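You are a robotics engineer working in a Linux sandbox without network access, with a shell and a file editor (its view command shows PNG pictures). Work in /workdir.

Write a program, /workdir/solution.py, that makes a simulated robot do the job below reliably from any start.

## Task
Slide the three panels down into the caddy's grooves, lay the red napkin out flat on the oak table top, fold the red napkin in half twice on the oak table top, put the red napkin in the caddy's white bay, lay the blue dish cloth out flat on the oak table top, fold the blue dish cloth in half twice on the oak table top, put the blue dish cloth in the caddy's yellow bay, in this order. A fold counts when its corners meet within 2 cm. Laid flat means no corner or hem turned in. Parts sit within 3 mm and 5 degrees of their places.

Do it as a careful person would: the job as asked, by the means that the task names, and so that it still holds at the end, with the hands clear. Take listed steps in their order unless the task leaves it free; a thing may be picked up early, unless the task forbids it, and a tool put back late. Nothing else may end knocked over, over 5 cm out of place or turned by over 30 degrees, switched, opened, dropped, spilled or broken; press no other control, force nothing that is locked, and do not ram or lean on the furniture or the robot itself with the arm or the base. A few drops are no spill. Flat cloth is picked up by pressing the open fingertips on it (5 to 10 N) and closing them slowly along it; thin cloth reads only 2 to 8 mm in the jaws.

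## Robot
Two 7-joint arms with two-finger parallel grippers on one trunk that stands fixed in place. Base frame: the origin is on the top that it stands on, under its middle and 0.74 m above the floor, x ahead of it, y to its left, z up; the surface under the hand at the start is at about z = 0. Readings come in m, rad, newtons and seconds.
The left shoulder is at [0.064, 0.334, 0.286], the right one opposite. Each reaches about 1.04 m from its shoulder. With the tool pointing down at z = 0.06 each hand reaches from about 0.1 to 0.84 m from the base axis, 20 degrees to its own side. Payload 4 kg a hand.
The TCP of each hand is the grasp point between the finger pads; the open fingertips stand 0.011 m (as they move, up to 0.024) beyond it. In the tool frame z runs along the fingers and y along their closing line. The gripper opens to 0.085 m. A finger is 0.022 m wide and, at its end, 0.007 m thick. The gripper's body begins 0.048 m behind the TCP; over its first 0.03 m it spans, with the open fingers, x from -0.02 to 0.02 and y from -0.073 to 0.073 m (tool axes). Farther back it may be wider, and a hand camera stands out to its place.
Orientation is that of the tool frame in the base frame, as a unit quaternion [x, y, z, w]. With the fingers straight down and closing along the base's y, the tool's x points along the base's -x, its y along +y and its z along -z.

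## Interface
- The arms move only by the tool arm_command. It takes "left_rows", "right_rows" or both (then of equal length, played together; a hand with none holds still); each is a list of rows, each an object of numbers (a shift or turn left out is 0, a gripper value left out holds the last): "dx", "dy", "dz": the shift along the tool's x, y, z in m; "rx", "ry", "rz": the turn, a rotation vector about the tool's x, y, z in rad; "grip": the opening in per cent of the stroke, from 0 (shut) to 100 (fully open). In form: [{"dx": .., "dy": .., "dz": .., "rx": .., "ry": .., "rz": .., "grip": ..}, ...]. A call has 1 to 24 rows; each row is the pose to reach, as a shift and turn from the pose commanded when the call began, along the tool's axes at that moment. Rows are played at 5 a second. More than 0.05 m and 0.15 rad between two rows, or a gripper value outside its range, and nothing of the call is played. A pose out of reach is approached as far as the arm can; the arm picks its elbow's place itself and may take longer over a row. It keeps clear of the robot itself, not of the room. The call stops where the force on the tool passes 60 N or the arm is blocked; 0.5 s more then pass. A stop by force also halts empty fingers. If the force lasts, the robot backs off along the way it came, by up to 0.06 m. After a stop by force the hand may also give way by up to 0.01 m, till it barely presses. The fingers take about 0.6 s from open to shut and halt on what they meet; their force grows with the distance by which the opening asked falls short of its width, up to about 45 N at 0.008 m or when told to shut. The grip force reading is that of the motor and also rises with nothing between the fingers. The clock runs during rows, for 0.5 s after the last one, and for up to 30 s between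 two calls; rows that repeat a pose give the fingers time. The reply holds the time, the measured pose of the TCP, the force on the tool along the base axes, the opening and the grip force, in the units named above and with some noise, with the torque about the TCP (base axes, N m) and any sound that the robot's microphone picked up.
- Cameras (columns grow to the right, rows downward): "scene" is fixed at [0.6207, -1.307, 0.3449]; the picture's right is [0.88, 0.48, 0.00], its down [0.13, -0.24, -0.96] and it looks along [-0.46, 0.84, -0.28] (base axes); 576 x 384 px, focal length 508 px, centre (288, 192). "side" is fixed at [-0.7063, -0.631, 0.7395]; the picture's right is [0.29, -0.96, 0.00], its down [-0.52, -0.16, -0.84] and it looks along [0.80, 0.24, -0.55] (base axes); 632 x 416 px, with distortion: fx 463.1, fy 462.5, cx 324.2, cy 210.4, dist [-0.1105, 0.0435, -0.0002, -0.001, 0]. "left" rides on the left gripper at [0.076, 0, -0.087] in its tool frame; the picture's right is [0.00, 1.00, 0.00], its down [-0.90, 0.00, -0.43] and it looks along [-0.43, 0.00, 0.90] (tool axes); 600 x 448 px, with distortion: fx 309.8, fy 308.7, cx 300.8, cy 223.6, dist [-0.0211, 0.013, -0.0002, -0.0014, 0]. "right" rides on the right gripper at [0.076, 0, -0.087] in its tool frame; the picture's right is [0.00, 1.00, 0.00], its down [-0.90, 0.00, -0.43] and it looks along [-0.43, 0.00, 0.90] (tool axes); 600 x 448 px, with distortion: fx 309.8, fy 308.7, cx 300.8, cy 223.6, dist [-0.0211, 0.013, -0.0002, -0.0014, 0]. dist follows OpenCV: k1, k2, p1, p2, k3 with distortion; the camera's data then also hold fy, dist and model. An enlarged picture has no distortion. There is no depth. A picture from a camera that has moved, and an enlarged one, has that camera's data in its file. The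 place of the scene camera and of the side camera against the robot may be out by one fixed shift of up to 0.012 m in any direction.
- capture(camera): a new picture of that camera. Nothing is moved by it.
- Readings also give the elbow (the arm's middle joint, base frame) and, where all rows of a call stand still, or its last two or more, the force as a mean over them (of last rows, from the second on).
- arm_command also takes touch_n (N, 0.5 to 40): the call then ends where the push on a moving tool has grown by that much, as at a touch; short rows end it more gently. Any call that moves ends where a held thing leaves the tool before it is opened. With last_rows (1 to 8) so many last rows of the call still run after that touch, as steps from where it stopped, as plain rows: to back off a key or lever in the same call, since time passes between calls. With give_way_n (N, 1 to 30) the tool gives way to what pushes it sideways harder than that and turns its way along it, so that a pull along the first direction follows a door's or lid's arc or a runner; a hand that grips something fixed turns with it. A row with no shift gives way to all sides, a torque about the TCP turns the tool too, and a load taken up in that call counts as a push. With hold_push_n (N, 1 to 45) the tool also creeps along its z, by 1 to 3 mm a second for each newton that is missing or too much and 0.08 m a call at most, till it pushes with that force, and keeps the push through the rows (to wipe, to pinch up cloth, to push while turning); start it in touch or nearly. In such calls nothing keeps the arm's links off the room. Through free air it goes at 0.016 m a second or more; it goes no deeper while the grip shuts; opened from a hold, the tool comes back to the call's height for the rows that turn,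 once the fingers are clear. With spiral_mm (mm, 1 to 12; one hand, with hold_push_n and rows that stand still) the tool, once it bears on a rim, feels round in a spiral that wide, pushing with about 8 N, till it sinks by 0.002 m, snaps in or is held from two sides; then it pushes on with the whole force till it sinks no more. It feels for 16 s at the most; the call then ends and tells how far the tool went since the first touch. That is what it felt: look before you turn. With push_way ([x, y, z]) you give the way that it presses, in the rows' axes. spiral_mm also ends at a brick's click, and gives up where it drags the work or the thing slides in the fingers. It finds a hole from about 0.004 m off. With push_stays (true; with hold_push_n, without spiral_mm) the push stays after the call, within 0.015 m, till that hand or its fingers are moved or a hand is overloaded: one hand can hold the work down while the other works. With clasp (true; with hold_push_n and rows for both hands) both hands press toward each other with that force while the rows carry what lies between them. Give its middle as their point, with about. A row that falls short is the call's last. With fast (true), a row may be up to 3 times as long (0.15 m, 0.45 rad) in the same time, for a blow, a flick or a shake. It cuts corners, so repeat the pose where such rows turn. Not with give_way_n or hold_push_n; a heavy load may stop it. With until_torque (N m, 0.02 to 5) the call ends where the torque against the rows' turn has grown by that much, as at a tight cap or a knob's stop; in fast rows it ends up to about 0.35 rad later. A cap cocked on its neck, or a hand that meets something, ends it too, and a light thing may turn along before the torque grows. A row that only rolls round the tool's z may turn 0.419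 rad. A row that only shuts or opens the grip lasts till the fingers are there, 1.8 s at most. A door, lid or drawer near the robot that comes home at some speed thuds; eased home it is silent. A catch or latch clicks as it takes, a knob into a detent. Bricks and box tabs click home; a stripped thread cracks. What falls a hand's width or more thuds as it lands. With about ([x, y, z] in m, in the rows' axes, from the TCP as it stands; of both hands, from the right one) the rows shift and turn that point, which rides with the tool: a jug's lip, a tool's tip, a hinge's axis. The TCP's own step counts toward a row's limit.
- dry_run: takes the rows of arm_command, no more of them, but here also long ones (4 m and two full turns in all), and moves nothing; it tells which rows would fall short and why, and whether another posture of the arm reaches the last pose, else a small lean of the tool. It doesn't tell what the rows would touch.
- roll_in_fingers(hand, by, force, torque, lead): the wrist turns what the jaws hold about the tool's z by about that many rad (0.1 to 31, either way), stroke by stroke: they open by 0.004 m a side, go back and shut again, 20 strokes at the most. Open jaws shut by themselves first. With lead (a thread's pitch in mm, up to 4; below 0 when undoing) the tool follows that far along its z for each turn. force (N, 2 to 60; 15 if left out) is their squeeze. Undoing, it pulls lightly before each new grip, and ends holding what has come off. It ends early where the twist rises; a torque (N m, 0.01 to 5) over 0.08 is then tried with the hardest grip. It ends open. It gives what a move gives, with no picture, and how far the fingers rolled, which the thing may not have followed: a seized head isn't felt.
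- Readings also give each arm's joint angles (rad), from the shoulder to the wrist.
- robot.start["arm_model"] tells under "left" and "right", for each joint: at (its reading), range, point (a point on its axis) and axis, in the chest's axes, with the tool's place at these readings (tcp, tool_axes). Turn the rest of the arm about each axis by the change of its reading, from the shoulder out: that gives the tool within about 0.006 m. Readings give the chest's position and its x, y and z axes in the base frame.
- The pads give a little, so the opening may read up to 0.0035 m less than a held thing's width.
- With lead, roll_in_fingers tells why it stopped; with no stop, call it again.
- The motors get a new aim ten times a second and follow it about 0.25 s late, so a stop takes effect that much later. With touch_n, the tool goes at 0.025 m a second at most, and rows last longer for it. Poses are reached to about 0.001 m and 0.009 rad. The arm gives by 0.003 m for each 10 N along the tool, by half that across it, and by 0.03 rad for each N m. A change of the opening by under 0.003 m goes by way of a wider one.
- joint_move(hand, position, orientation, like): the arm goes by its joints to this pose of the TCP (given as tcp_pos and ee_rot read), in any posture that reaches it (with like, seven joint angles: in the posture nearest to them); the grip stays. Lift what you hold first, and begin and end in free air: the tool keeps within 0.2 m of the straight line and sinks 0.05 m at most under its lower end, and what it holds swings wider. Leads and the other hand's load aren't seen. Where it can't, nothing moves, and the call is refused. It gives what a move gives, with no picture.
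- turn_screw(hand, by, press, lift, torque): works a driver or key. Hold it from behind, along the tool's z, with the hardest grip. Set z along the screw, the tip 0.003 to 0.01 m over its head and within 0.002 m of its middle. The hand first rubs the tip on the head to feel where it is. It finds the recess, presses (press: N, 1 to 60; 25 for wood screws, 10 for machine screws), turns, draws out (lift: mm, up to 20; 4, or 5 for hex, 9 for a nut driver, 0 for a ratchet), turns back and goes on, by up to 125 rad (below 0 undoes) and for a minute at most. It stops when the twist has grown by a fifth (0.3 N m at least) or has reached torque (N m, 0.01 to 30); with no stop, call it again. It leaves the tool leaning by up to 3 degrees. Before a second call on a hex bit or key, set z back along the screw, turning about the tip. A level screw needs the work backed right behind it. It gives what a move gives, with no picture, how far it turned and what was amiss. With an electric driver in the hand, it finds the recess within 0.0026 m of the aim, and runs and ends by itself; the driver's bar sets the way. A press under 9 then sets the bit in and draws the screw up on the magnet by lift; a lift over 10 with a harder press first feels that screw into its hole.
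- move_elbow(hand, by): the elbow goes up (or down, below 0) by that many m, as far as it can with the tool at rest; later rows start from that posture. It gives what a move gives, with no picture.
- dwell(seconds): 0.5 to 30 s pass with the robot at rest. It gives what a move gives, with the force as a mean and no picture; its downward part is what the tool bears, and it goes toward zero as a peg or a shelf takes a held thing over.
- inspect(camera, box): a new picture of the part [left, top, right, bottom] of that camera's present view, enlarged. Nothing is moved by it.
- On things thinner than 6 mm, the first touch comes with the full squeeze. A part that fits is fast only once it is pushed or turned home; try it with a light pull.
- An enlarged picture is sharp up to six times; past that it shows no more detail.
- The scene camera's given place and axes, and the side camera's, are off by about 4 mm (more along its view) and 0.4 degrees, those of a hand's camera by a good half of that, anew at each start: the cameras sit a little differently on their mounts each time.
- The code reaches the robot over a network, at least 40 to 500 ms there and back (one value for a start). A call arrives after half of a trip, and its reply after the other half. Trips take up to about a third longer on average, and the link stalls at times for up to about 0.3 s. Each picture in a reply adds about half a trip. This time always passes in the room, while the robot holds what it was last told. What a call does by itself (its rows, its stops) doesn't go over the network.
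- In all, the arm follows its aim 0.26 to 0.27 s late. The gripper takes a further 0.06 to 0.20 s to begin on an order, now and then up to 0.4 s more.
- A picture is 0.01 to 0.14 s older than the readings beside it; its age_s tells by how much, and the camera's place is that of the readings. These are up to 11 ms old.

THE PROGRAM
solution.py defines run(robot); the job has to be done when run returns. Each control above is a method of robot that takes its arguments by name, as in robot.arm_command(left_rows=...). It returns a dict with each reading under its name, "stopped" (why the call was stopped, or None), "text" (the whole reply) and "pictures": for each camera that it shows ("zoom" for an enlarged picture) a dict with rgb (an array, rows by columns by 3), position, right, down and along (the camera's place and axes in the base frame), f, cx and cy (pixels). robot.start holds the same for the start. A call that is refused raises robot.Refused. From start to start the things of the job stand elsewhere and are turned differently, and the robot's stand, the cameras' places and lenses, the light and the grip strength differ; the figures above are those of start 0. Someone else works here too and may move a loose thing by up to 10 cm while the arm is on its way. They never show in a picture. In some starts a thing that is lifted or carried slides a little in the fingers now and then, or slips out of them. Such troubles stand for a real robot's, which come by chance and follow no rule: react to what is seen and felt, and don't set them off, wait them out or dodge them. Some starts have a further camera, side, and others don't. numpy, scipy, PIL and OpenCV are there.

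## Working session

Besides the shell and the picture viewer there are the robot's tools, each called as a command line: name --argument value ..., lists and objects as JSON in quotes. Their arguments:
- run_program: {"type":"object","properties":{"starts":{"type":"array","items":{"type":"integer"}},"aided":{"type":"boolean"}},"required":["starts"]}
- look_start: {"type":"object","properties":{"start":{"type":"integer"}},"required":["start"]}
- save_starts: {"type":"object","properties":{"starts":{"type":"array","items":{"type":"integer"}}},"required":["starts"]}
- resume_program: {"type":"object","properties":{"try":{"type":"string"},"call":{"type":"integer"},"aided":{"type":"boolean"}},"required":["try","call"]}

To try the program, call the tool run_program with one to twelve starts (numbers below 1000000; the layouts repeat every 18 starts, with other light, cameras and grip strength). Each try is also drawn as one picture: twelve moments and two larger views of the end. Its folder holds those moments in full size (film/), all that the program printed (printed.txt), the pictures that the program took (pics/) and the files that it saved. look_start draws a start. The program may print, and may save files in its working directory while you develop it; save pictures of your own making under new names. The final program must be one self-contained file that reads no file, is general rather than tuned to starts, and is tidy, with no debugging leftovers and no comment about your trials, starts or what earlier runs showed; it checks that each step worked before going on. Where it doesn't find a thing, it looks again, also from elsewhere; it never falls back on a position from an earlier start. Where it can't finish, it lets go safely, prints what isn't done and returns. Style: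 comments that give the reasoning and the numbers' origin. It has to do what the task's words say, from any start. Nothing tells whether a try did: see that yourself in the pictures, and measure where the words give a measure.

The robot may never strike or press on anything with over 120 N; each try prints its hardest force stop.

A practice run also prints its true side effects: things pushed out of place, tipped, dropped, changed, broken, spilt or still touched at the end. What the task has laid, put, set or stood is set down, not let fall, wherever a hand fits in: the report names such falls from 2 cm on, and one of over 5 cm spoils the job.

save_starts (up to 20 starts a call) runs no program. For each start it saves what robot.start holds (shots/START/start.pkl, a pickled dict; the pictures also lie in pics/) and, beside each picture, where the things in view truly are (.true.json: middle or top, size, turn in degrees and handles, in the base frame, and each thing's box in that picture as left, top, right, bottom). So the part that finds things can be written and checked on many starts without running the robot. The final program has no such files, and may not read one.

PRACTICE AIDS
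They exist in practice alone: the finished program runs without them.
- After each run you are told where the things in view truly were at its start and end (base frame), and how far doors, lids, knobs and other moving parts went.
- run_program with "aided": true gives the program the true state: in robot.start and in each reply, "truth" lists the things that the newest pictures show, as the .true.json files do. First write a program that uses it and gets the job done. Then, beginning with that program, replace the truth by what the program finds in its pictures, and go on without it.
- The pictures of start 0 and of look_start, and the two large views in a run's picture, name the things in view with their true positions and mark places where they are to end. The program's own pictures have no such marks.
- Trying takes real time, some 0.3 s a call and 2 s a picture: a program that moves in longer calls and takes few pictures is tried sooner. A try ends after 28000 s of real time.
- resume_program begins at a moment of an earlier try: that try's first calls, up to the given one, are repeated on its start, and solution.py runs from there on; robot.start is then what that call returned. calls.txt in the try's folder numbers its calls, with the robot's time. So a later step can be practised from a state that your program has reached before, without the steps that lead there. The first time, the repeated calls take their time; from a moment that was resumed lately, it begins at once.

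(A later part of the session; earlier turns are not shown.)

View /workdir/dev/v/scene_all.jpg

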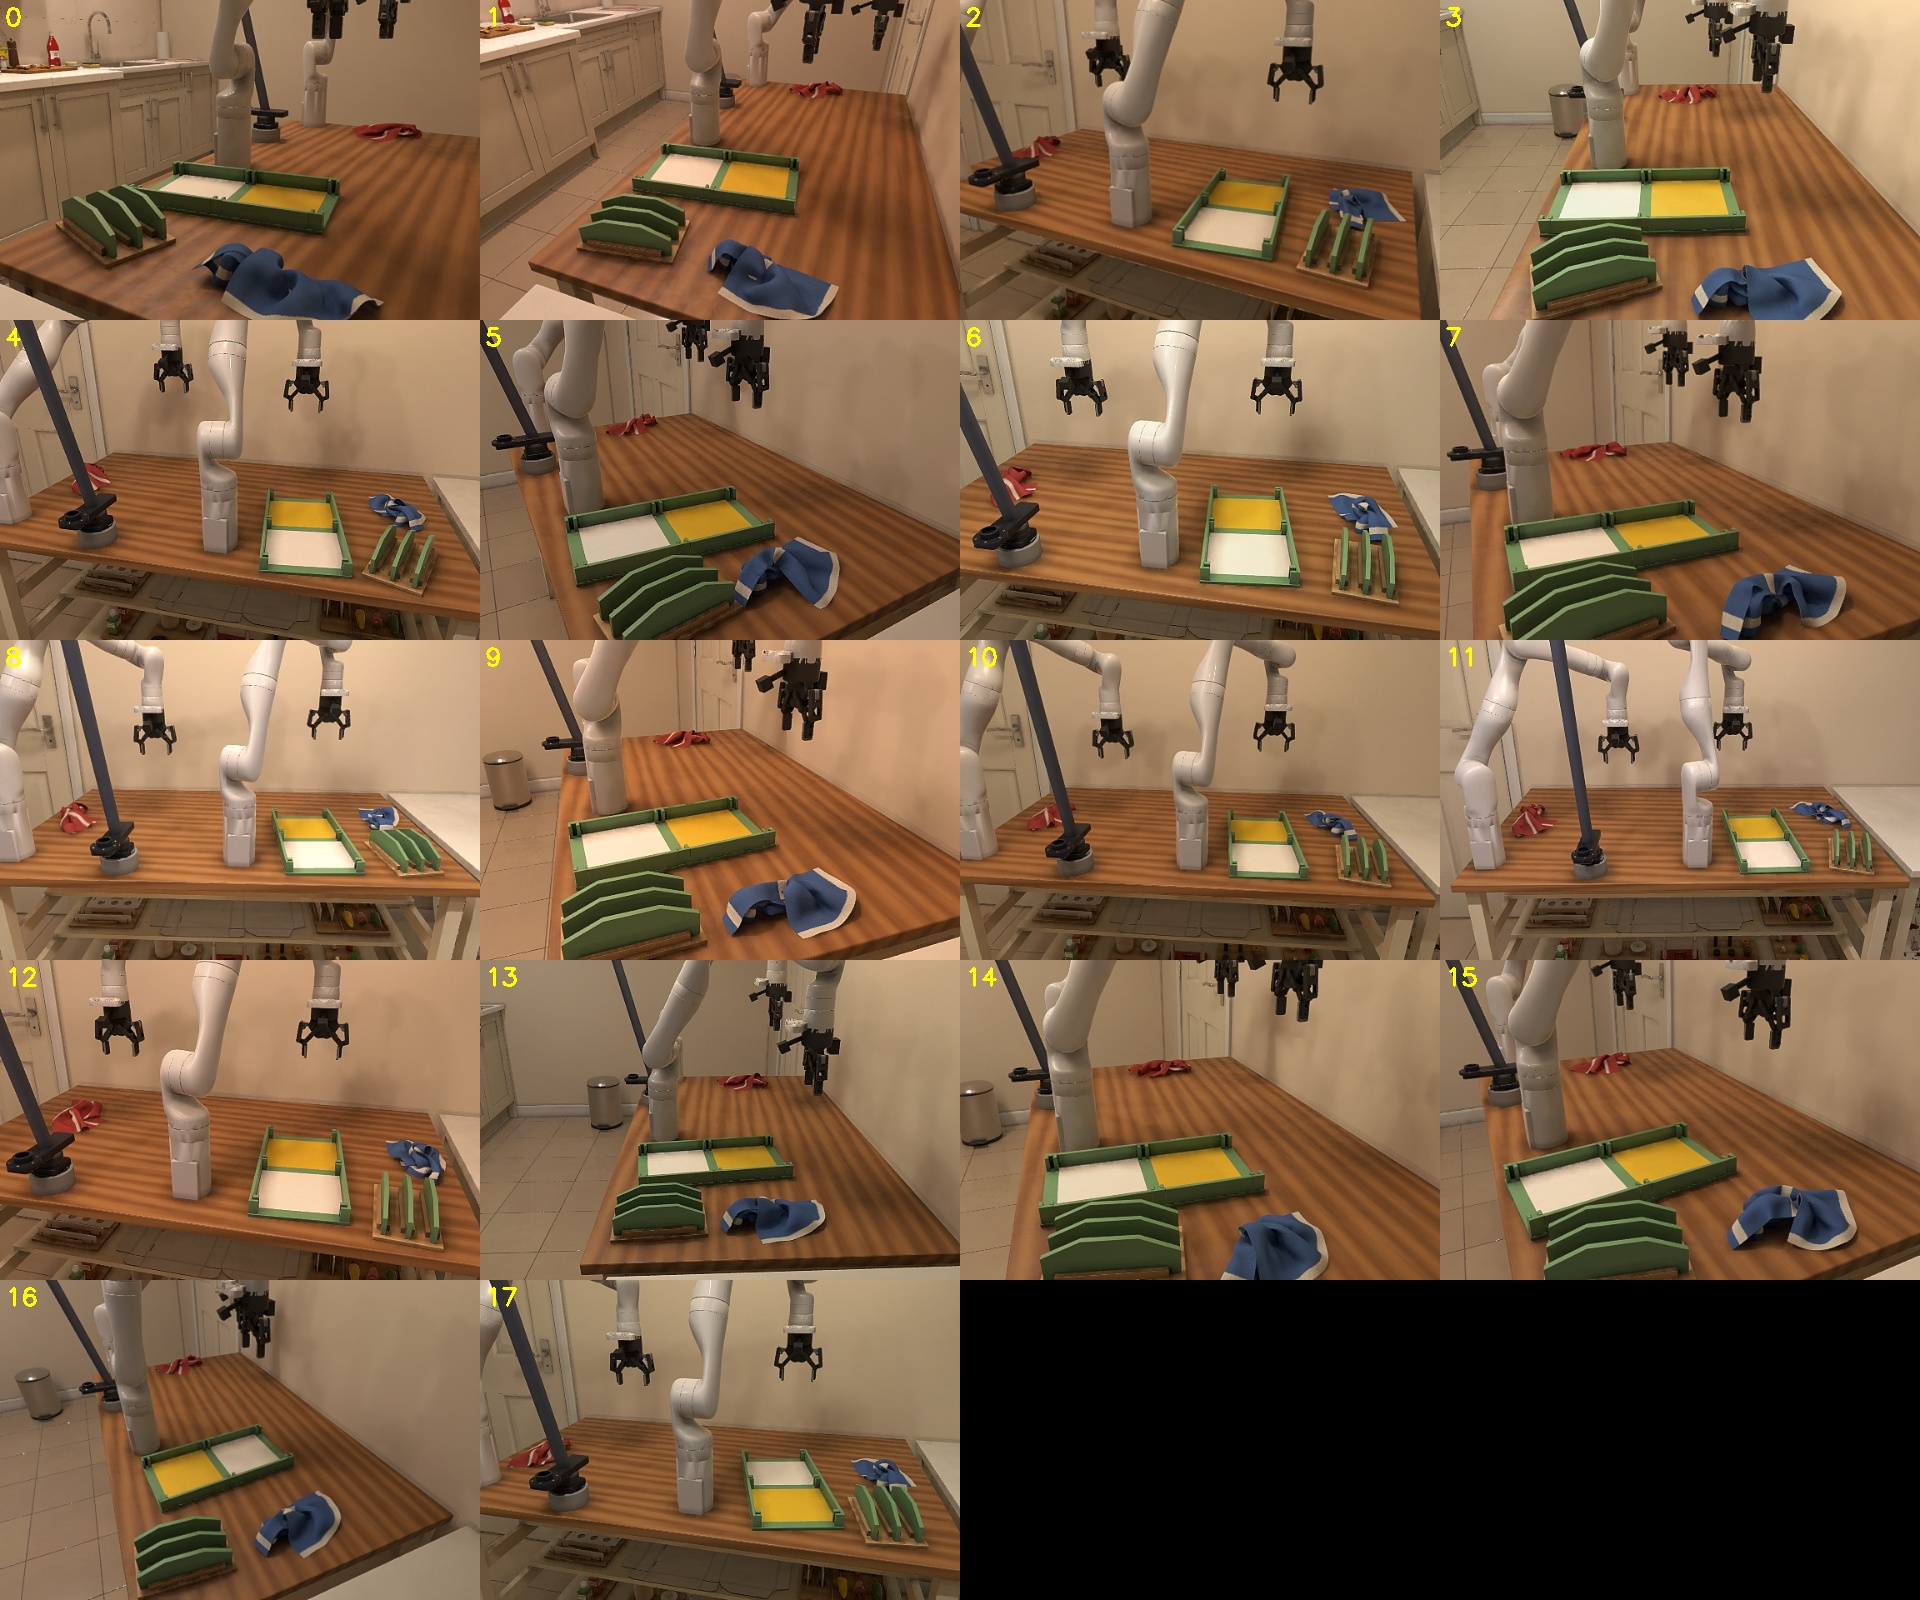

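View /workdir/dev/v/side_all.jpg

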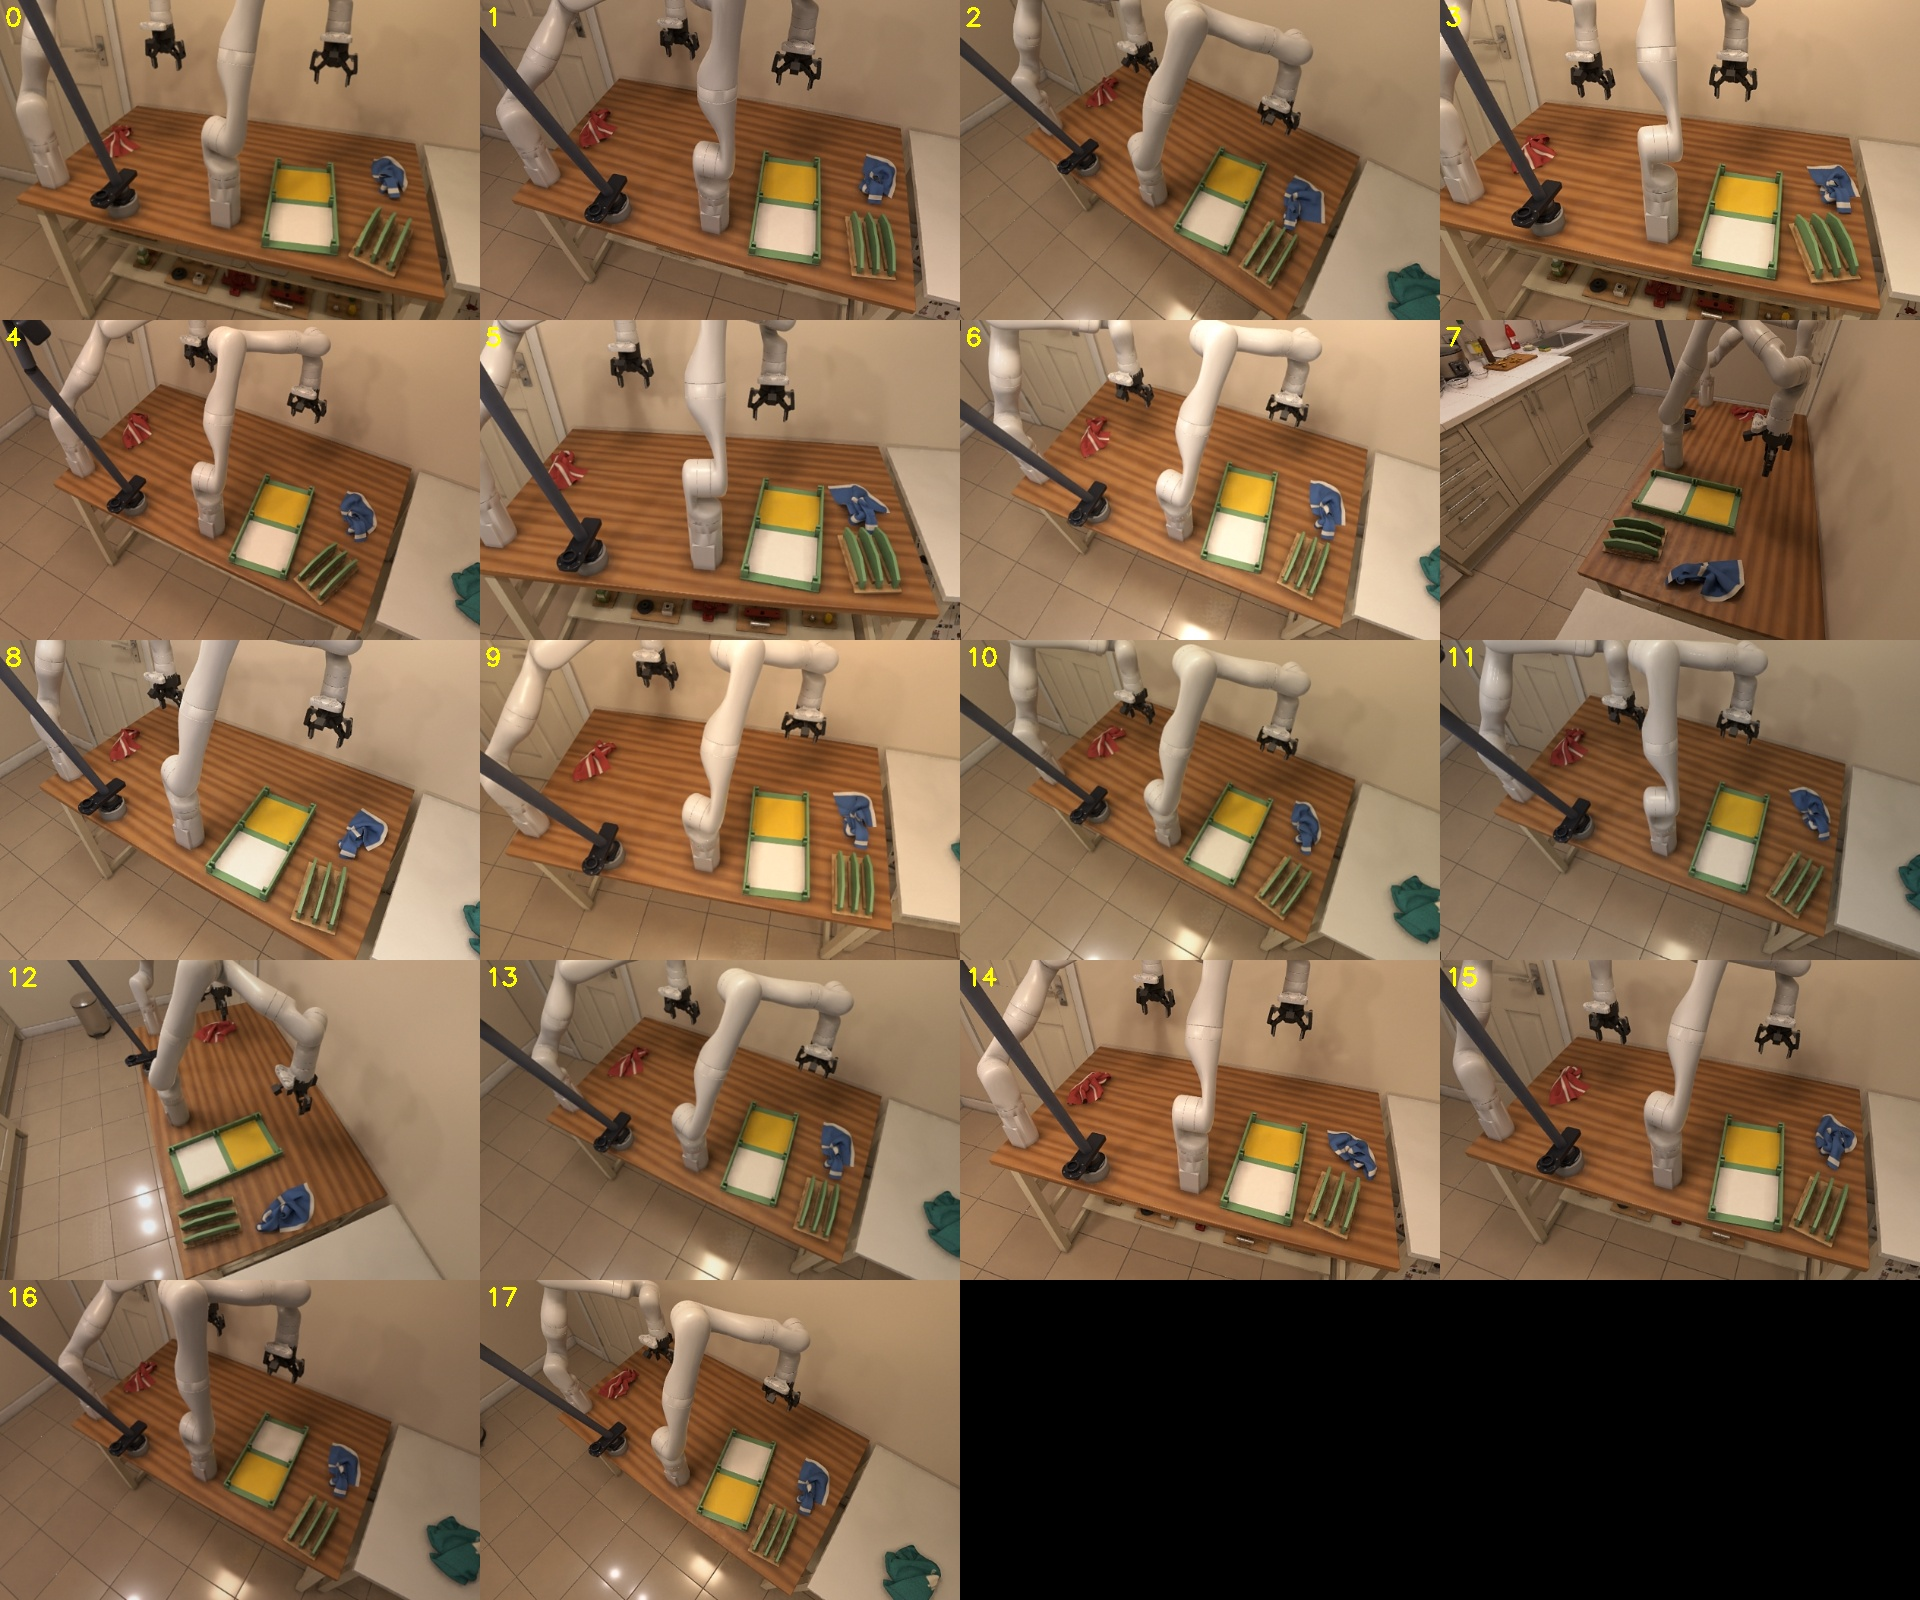

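```bash
cd /workdir; python3 -c "
import json,pickle,numpy as np
for s in range(18):
    T={}
    for c in ('scene','side','left','right'):
        for t in json.load(open(f'shots/{s}/pics/000_{c}.true.json'))['things']:
            T.setdefault(t['name'],[])
            t.pop('box',None)
            if t not in T[t['name']]: T[t['name']].append(t)
    d=pickle.load(open(f'shots/{s}/start.pkl','rb'))
    print('==',s,'L',d['left_tcp_pos'],'R',d['right_tcp_pos'],'chest',d['chest position'], 'f',d['pictures']['left']['f'] if 'pictures' in d else d['left']['f'])
    for n,l in T.items():
        if 'bay' in n: print('  ',n,l[0]['top'],l[0]['size'],end=''); continue
        if 'panel' in n: print('   pan',[t['centre'][:2] for t in l],l[0]['size'],l[0]['yaw'],l[0]['foot_top_z']); continue
        t=l[0]
        print('  ',n,t.get('centre',t.get('top')),t.get('size',''),t.get('yaw',''),t.get('top_z',''))
    print()
"
```

```text
== 0 L [0.3761, -0.0058, 0.3496] R [0.3864, -0.5839, 0.3503] chest [0.0002, -0.0, 0.2858] f 309.8
   linen caddy [0.188, -0.547, 0.02] [0.214, 0.418, 0.04] -83.0 
   pan [[0.091, -0.759], [0.076, -0.802], [0.061, -0.846]] [0.196, 0.009, 0.065] -19.0 [0.01, 0.075]
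   red napkin [0.369, 0.272, 0.014]   0.045
   oak table top [0.33, -0.28, 0.0] [1.34, 0.78] 90.0 
   caddy's white bay [0.091, -0.56, 0.008] [0.192, 0.183]   blue dish cloth [0.403, -0.829, 0.019]   0.054
   caddy's yellow bay [0.285, -0.535, 0.008] [0.192, 0.183]
== 1 L [0.5415, -0.0457, 0.2905] R [0.3881, -0.4924, 0.3445] chest [0.0002, 0.0001, 0.2858] f 309.8
   linen caddy [0.19, -0.547, 0.02] [0.214, 0.418, 0.04] -84.0 
   pan [[0.091, -0.776], [0.098, -0.821], [0.105, -0.867]] [0.196, 0.009, 0.065] 9.0 [0.01, 0.075]
   red napkin [0.362, 0.302, 0.015]   0.052
   oak table top [0.33, -0.28, 0.0] [1.34, 0.78] 90.0 
   caddy's white bay [0.093, -0.557, 0.008] [0.192, 0.183]   blue dish cloth [0.375, -0.843, 0.019]   0.061
   caddy's yellow bay [0.287, -0.537, 0.008] [0.192, 0.183]
== 2 L [0.3728, -0.0511, 0.2725] R [0.4156, -0.6272, 0.2623] chest [0.0001, -0.0002, 0.2857] f 309.8
   linen caddy [0.203, -0.557, 0.02] [0.214, 0.418, 0.04] -81.0 
   pan [[0.105, -0.768], [0.104, -0.814], [0.102, -0.86]] [0.196, 0.009, 0.065] -2.0 [0.01, 0.075]
   red napkin [0.389, 0.311, 0.014]   0.046
   oak table top [0.33, -0.28, 0.0] [1.34, 0.78] 90.0 
   caddy's white bay [0.106, -0.572, 0.008] [0.192, 0.183]   blue dish cloth [0.337, -0.821, 0.017]   0.068
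   caddy's yellow bay [0.299, -0.543, 0.008] [0.192, 0.183]   slotted stand [0.104, -0.814, 0.012] [0.13, 0.21, 0.024] -92.0 

== 3 L [0.3762, -0.0068, 0.2403] R [0.4261, -0.46, 0.2624] chest [0.0, 0.0002, 0.2858] f 309.8
   linen caddy [0.165, -0.546, 0.02] [0.214, 0.418, 0.04] -90.0 
   pan [[0.071, -0.73], [0.085, -0.774], [0.099, -0.818]] [0.196, 0.009, 0.065] 18.0 [0.01, 0.075]
   red napkin [0.329, 0.259, 0.014]   0.047
   oak table top [0.33, -0.23, 0.0] [1.34, 0.78] 90.0 
   caddy's white bay [0.068, -0.547, 0.008] [0.192, 0.183]   blue dish cloth [0.364, -0.823, 0.017]   0.057
   caddy's yellow bay [0.263, -0.546, 0.008] [0.192, 0.183]
== 4 L [0.5429, -0.0143, 0.3297] R [0.4894, -0.5042, 0.29] chest [0.0, 0.0, 0.2857] f 309.8
   linen caddy [0.175, -0.536, 0.02] [0.214, 0.418, 0.04] -83.0 
   pan [[0.088, -0.745], [0.071, -0.788], [0.054, -0.831]] [0.196, 0.009, 0.065] -21.0 [0.01, 0.075]
   red napkin [0.37, 0.282, 0.018]   0.063
   oak table top [0.33, -0.28, 0.0] [1.34, 0.78] 90.0 
   caddy's white bay [0.078, -0.548, 0.008] [0.192, 0.183]   blue dish cloth [0.343, -0.813, 0.019]   0.066
   caddy's yellow bay [0.272, -0.523, 0.008] [0.192, 0.183]
== 5 L [0.5433, -0.0035, 0.3052] R [0.4327, -0.4873, 0.262] chest [0.0, -0.0001, 0.2859] f 309.8
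   linen caddy [0.187, -0.562, 0.02] [0.214, 0.418, 0.04] -96.0 
   pan [[0.079, -0.748], [0.084, -0.794], [0.089, -0.84]] [0.196, 0.009, 0.065] 7.0 [0.01, 0.075]
   red napkin [0.417, 0.29, 0.013]   0.047
   oak table top [0.33, -0.28, 0.0] [1.34, 0.78] 90.0 
   caddy's white bay [0.09, -0.551, 0.008] [0.192, 0.183]   blue dish cloth [0.31, -0.805, 0.022]   0.061
   caddy's yellow bay [0.284, -0.573, 0.008] [0.192, 0.183]
== 6 L [0.3757, -0.0178, 0.2522] R [0.4948, -0.5669, 0.2471] chest [0.0001, 0.0001, 0.2857] f 309.8
   linen caddy [0.198, -0.524, 0.02] [0.214, 0.418, 0.04] -83.0 
   pan [[0.097, -0.75], [0.092, -0.795], [0.087, -0.841]] [0.196, 0.009, 0.065] -6.0 [0.01, 0.075]
   red napkin [0.336, 0.238, 0.016]   0.061
   oak table top [0.33, -0.28, 0.0] [1.34, 0.78] 90.0 
   caddy's white bay [0.102, -0.536, 0.008] [0.192, 0.183]   blue dish cloth [0.331, -0.828, 0.02]   0.063
   caddy's yellow bay [0.295, -0.512, 0.008] [0.192, 0.183]
== 7 L [0.5412, -0.0476, 0.2833] R [0.4672, -0.5176, 0.2461] chest [0.0001, 0.0, 0.2857] f 309.8
   linen caddy [0.2, -0.545, 0.02] [0.214, 0.418, 0.04] -90.0 
   pan [[0.069, -0.743], [0.075, -0.789], [0.081, -0.834]] [0.196, 0.009, 0.065] 7.0 [0.01, 0.075]
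   red napkin [0.372, 0.271, 0.013]   0.045
   oak table top [0.33, -0.28, 0.0] [1.34, 0.78] 90.0 
   caddy's white bay [0.103, -0.544, 0.008] [0.192, 0.183]   blue dish cloth [0.347, -0.847, 0.022]   0.065
   caddy's yellow bay [0.298, -0.545, 0.008] [0.192, 0.183]
== 8 L [0.3758, -0.0208, 0.2527] R [0.4114, -0.6301, 0.3074] chest [-0.0, -0.0001, 0.2858] f 309.8
   linen caddy [0.185, -0.554, 0.02] [0.214, 0.418, 0.04] -88.0 
   pan [[0.076, -0.759], [0.083, -0.804], [0.091, -0.85]] [0.196, 0.009, 0.065] 9.0 [0.01, 0.075]
   red napkin [0.335, 0.287, 0.014]   0.061
   oak table top [0.33, -0.28, 0.0] [1.34, 0.78] 90.0 
   caddy's white bay [0.088, -0.558, 0.008] [0.192, 0.183]   blue dish cloth [0.362, -0.831, 0.015]   0.056
   caddy's yellow bay [0.283, -0.55, 0.008] [0.192, 0.183]
== 9 L [0.5404, -0.0569, 0.3226] R [0.4568, -0.5859, 0.2406] chest [0.0001, -0.0001, 0.2859] f 309.8
   linen caddy [0.173, -0.564, 0.02] [0.214, 0.418, 0.04] -86.0 
   pan [[0.054, -0.779], [0.055, -0.825], [0.056, -0.871]] [0.196, 0.009, 0.065] 1.0 [0.01, 0.075]
   red napkin [0.415, 0.24, 0.015]   0.05
   oak table top [0.33, -0.28, 0.0] [1.34, 0.78] 90.0 
   caddy's white bay [0.076, -0.571, 0.008] [0.192, 0.183]   blue dish cloth [0.315, -0.845, 0.018]   0.053
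   caddy's yellow bay [0.271, -0.558, 0.008] [0.192, 0.183]
== 10 L [0.3759, -0.0125, 0.2449] R [0.4342, -0.589, 0.2714] chest [-0.0001, 0.0001, 0.2858] f 309.8
   linen caddy [0.192, -0.543, 0.02] [0.214, 0.418, 0.04] -89.0 
   pan [[0.09, -0.777], [0.08, -0.822], [0.069, -0.867]] [0.196, 0.009, 0.065] -13.0 [0.01, 0.075]
   red napkin [0.359, 0.245, 0.013]   0.046
   oak table top [0.33, -0.28, 0.0] [1.34, 0.78] 90.0 
   caddy's white bay [0.095, -0.545, 0.008] [0.192, 0.183]   blue dish cloth [0.346, -0.815, 0.021]   0.055
   caddy's yellow bay [0.29, -0.542, 0.008] [0.192, 0.183]
== 11 L [0.3715, -0.0589, 0.2418] R [0.4111, -0.4734, 0.2792] chest [0.0002, -0.0, 0.2859] f 309.8
   linen caddy [0.185, -0.557, 0.02] [0.214, 0.418, 0.04] -88.0 
   pan [[0.09, -0.786], [0.076, -0.83], [0.062, -0.874]] [0.196, 0.009, 0.065] -17.0 [0.01, 0.075]
   red napkin [0.364, 0.289, 0.015]   0.051
   oak table top [0.33, -0.28, 0.0] [1.34, 0.78] 90.0 
   caddy's white bay [0.087, -0.561, 0.008] [0.192, 0.183]   blue dish cloth [0.391, -0.848, 0.019]   0.062
   caddy's yellow bay [0.282, -0.554, 0.008] [0.192, 0.183]
== 12 L [0.3763, -0.007, 0.2424] R [0.4644, -0.5921, 0.246] chest [-0.0, 0.0, 0.2858] f 309.8
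   linen caddy [0.197, -0.573, 0.02] [0.214, 0.418, 0.04] -85.0 
   pan [[0.065, -0.765], [0.062, -0.811], [0.059, -0.856]] [0.196, 0.009, 0.065] -4.0 [0.01, 0.075]
   red napkin [0.396, 0.182, 0.012]   0.045
   oak table top [0.33, -0.28, 0.0] [1.34, 0.78] 90.0 
   caddy's white bay [0.1, -0.581, 0.008] [0.192, 0.183]   blue dish cloth [0.322, -0.874, 0.015]   0.058
   caddy's yellow bay [0.294, -0.565, 0.008] [0.192, 0.183]
== 13 L [0.4528, -0.0798, 0.3244] R [0.4607, -0.6277, 0.2639] chest [-0.0001, 0.0001, 0.2858] f 309.8
   linen caddy [0.209, -0.55, 0.02] [0.214, 0.418, 0.04] -83.0 
   pan [[0.077, -0.779], [0.08, -0.825], [0.083, -0.871]] [0.196, 0.009, 0.065] 4.0 [0.01, 0.075]
   red napkin [0.396, 0.241, 0.015]   0.062
   oak table top [0.33, -0.28, 0.0] [1.34, 0.78] 90.0 
   caddy's white bay [0.112, -0.562, 0.008] [0.192, 0.183]   blue dish cloth [0.331, -0.828, 0.02]   0.062
   caddy's yellow bay [0.306, -0.538, 0.008] [0.192, 0.183]
== 14 L [0.5425, -0.0302, 0.315] R [0.4963, -0.5318, 0.3235] chest [0.0, -0.0001, 0.2859] f 309.8
   linen caddy [0.189, -0.55, 0.02] [0.214, 0.418, 0.04] -92.0 
   pan [[0.103, -0.726], [0.093, -0.771], [0.083, -0.816]] [0.196, 0.009, 0.065] -12.0 [0.01, 0.075]
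   red napkin [0.402, 0.253, 0.015]   0.044
   oak table top [0.33, -0.28, 0.0] [1.34, 0.78] 90.0 
   caddy's white bay [0.092, -0.547, 0.008] [0.192, 0.183]   blue dish cloth [0.316, -0.839, 0.019]   0.062
   caddy's yellow bay [0.287, -0.553, 0.008] [0.192, 0.183]
== 15 L [0.3762, -0.0119, 0.2606] R [0.4828, -0.577, 0.2539] chest [0.0, -0.0001, 0.2856] f 309.8
   linen caddy [0.165, -0.578, 0.02] [0.214, 0.418, 0.04] -84.0 
   pan [[0.089, -0.768], [0.078, -0.813], [0.067, -0.858]] [0.196, 0.009, 0.065] -14.0 [0.01, 0.075]
   red napkin [0.377, 0.233, 0.015]   0.044
   oak table top [0.33, -0.28, 0.0] [1.34, 0.78] 90.0 
   caddy's white bay [0.068, -0.587, 0.008] [0.192, 0.183]   blue dish cloth [0.369, -0.843, 0.024]   0.064
   caddy's yellow bay [0.262, -0.568, 0.008] [0.192, 0.183]
== 16 L [0.5398, -0.0607, 0.2944] R [0.3738, -0.4907, 0.3404] chest [-0.0001, -0.0001, 0.2859] f 309.8
   linen caddy [0.244, -0.529, 0.02] [0.214, 0.418, 0.04] 94.0 
   pan [[0.063, -0.76], [0.059, -0.805], [0.055, -0.851]] [0.196, 0.009, 0.065] -5.0 [0.01, 0.075]
   red napkin [0.365, 0.314, 0.015]   0.049
   oak table top [0.33, -0.28, 0.0] [1.34, 0.78] 90.0 
   caddy's white bay [0.341, -0.522, 0.008] [0.192, 0.183]   blue dish cloth [0.331, -0.828, 0.02]   0.062
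   caddy's yellow bay [0.147, -0.535, 0.008] [0.192, 0.183]
== 17 L [0.3753, -0.0254, 0.251] R [0.4478, -0.5532, 0.2727] chest [-0.0, 0.0001, 0.2858] f 309.8
   linen caddy [0.203, -0.545, 0.02] [0.214, 0.418, 0.04] 104.0 
   pan [[0.079, -0.748], [0.085, -0.793], [0.09, -0.839]] [0.196, 0.009, 0.065] 7.0 [0.01, 0.075]
   red napkin [0.287, 0.281, 0.014]   0.048
   oak table top [0.33, -0.28, 0.0] [1.34, 0.78] 90.0 
   caddy's white bay [0.298, -0.521, 0.008] [0.192, 0.183]   blue dish cloth [0.331, -0.828, 0.02]   0.063
   caddy's yellow bay [0.109, -0.569, 0.008] [0.192, 0.183]
```

```bash
cd /workdir; python3 -c "
import cv2, numpy as np
for cam,sz in (('left',(400,300)),('right',(400,300))):
    ims=[]
    for s in range(18):
        im=cv2.imread(f'shots/{s}/pics/000_{cam}.png')
        im=cv2.resize(im,sz)
        cv2.putText(im,str(s),(5,25),0,0.8,(0,255,255),2); ims.append(im)
    ims+= [np.zeros_like(ims[0])]*2
    cv2.imwrite(f'dev/v/{cam}_all.jpg',np.vstack([np.hstack(ims[i*5:i*5+5]) for i in range(4)]))
import json
for s in range(18):
    for t in json.load(open(f'shots/{s}/pics/000_side.true.json'))['things']:
        if 'corners' in t: print(s,t['name'],t['corners'])
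"
```

```text
0 red napkin [[0.23, 0.28, 0.011], [0.359, 0.152, 0.002], [0.472, 0.267, 0.006], [0.447, 0.348, 0.01]]
0 blue dish cloth [[0.292, -0.831, 0.011], [0.292, -0.862, 0.021], [0.512, -0.869, 0.02], [0.545, -0.782, 0.001]]
1 red napkin [[0.228, 0.282, 0.001], [0.386, 0.212, 0.004], [0.463, 0.316, 0.017], [0.422, 0.376, 0.019]]
1 blue dish cloth [[0.282, -0.863, 0.001], [0.484, -0.904, 0.016], [0.523, -0.811, 0.001], [0.275, -0.816, 0.002]]
2 red napkin [[0.249, 0.304, 0.009], [0.309, 0.233, 0.013], [0.474, 0.29, 0.017], [0.454, 0.389, 0.011]]
2 blue dish cloth [[0.222, -0.813, 0.001], [0.327, -0.94, 0.001], [0.459, -0.836, 0.001], [0.467, -0.751, 0.001]]
3 red napkin [[0.192, 0.25, 0.001], [0.326, 0.165, 0.005], [0.431, 0.268, 0.015], [0.398, 0.332, 0.015]]
3 blue dish cloth [[0.25, -0.835, 0.009], [0.258, -0.867, 0.007], [0.497, -0.835, 0.015], [0.483, -0.735, 0.001]]
4 red napkin [[0.24, 0.231, 0.001], [0.317, 0.195, 0.013], [0.465, 0.292, 0.018], [0.42, 0.362, 0.006]]
4 blue dish cloth [[0.245, -0.837, 0.001], [0.334, -0.892, 0.006], [0.468, -0.785, 0.015], [0.472, -0.739, 0.001]]
5 red napkin [[0.282, 0.266, 0.001], [0.351, 0.197, 0.014], [0.515, 0.287, 0.001], [0.479, 0.375, 0.011]]
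5 blue dish cloth [[0.197, -0.815, 0.007], [0.31, -0.911, 0.001], [0.441, -0.812, 0.011], [0.43, -0.713, 0.001]]
6 red napkin [[0.201, 0.204, 0.001], [0.283, 0.148, 0.011], [0.431, 0.237, 0.02], [0.386, 0.321, 0.013]]
6 blue dish cloth [[0.22, -0.829, 0.004], [0.228, -0.877, 0.007], [0.456, -0.843, 0.012], [0.462, -0.743, 0.001]]
7 red napkin [[0.237, 0.313, 0.006], [0.289, 0.205, 0.001], [0.466, 0.224, 0.014], [0.465, 0.319, 0.01]]
7 blue dish cloth [[0.233, -0.882, 0.008], [0.238, -0.914, 0.015], [0.474, -0.843, 0.016], [0.456, -0.745, 0.001]]
8 red napkin [[0.202, 0.246, 0.001], [0.276, 0.193, 0.012], [0.431, 0.295, 0.018], [0.392, 0.376, 0.011]]
8 blue dish cloth [[0.264, -0.847, 0.016], [0.469, -0.89, 0.018], [0.512, -0.8, 0.001], [0.251, -0.8, 0.002]]
9 red napkin [[0.323, 0.205, 0.016], [0.497, 0.188, 0.01], [0.512, 0.271, 0.014], [0.283, 0.288, 0.001]]
9 blue dish cloth [[0.206, -0.837, 0.001], [0.201, -0.884, 0.004], [0.434, -0.873, 0.023], [0.433, -0.758, 0.001]]
10 red napkin [[0.224, 0.268, 0.001], [0.298, 0.169, 0.001], [0.449, 0.197, 0.016], [0.445, 0.293, 0.025]]
10 blue dish cloth [[0.241, -0.839, 0.009], [0.247, -0.871, 0.012], [0.471, -0.8, 0.019], [0.474, -0.737, 0.001]]
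11 red napkin [[0.231, 0.309, 0.004], [0.304, 0.203, 0.002], [0.463, 0.26, 0.001], [0.431, 0.355, 0.016]]
11 blue dish cloth [[0.284, -0.885, 0.001], [0.306, -0.929, 0.001], [0.509, -0.825, 0.012], [0.483, -0.731, 0.001]]
12 red napkin [[0.255, 0.184, 0.007], [0.314, 0.097, 0.013], [0.499, 0.152, 0.012], [0.468, 0.258, 0.014]]
12 blue dish cloth [[0.209, -0.883, 0.004], [0.214, -0.9, 0.003], [0.424, -0.91, 0.003], [0.455, -0.799, 0.001]]
13 red napkin [[0.263, 0.295, 0.001], [0.363, 0.146, 0.005], [0.484, 0.194, 0.021], [0.478, 0.281, 0.029]]
13 blue dish cloth [[0.22, -0.829, 0.004], [0.228, -0.877, 0.007], [0.456, -0.843, 0.012], [0.462, -0.743, 0.001]]
14 red napkin [[0.269, 0.286, 0.011], [0.336, 0.177, 0.011], [0.494, 0.209, 0.01], [0.493, 0.297, 0.022]]
14 blue dish cloth [[0.217, -0.886, 0.003], [0.327, -0.911, 0.001], [0.423, -0.743, 0.001], [0.406, -0.744, 0.001]]
15 red napkin [[0.236, 0.235, 0.002], [0.3, 0.147, 0.011], [0.468, 0.214, 0.001], [0.433, 0.311, 0.016]]
15 blue dish cloth [[0.248, -0.862, 0.001], [0.452, -0.916, 0.008], [0.511, -0.809, 0.001], [0.256, -0.832, 0.009]]
16 red napkin [[0.224, 0.318, 0.006], [0.289, 0.229, 0.014], [0.464, 0.288, 0.016], [0.441, 0.386, 0.014]]
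16 blue dish cloth [[0.221, -0.829, 0.004], [0.228, -0.877, 0.007], [0.456, -0.843, 0.012], [0.463, -0.742, 0.001]]
17 red napkin [[0.161, 0.338, 0.001], [0.189, 0.23, 0.007], [0.386, 0.239, 0.001], [0.375, 0.332, 0.012]]
17 blue dish cloth [[0.221, -0.829, 0.004], [0.228, -0.877, 0.007], [0.456, -0.843, 0.012], [0.463, -0.742, 0.001]]
```

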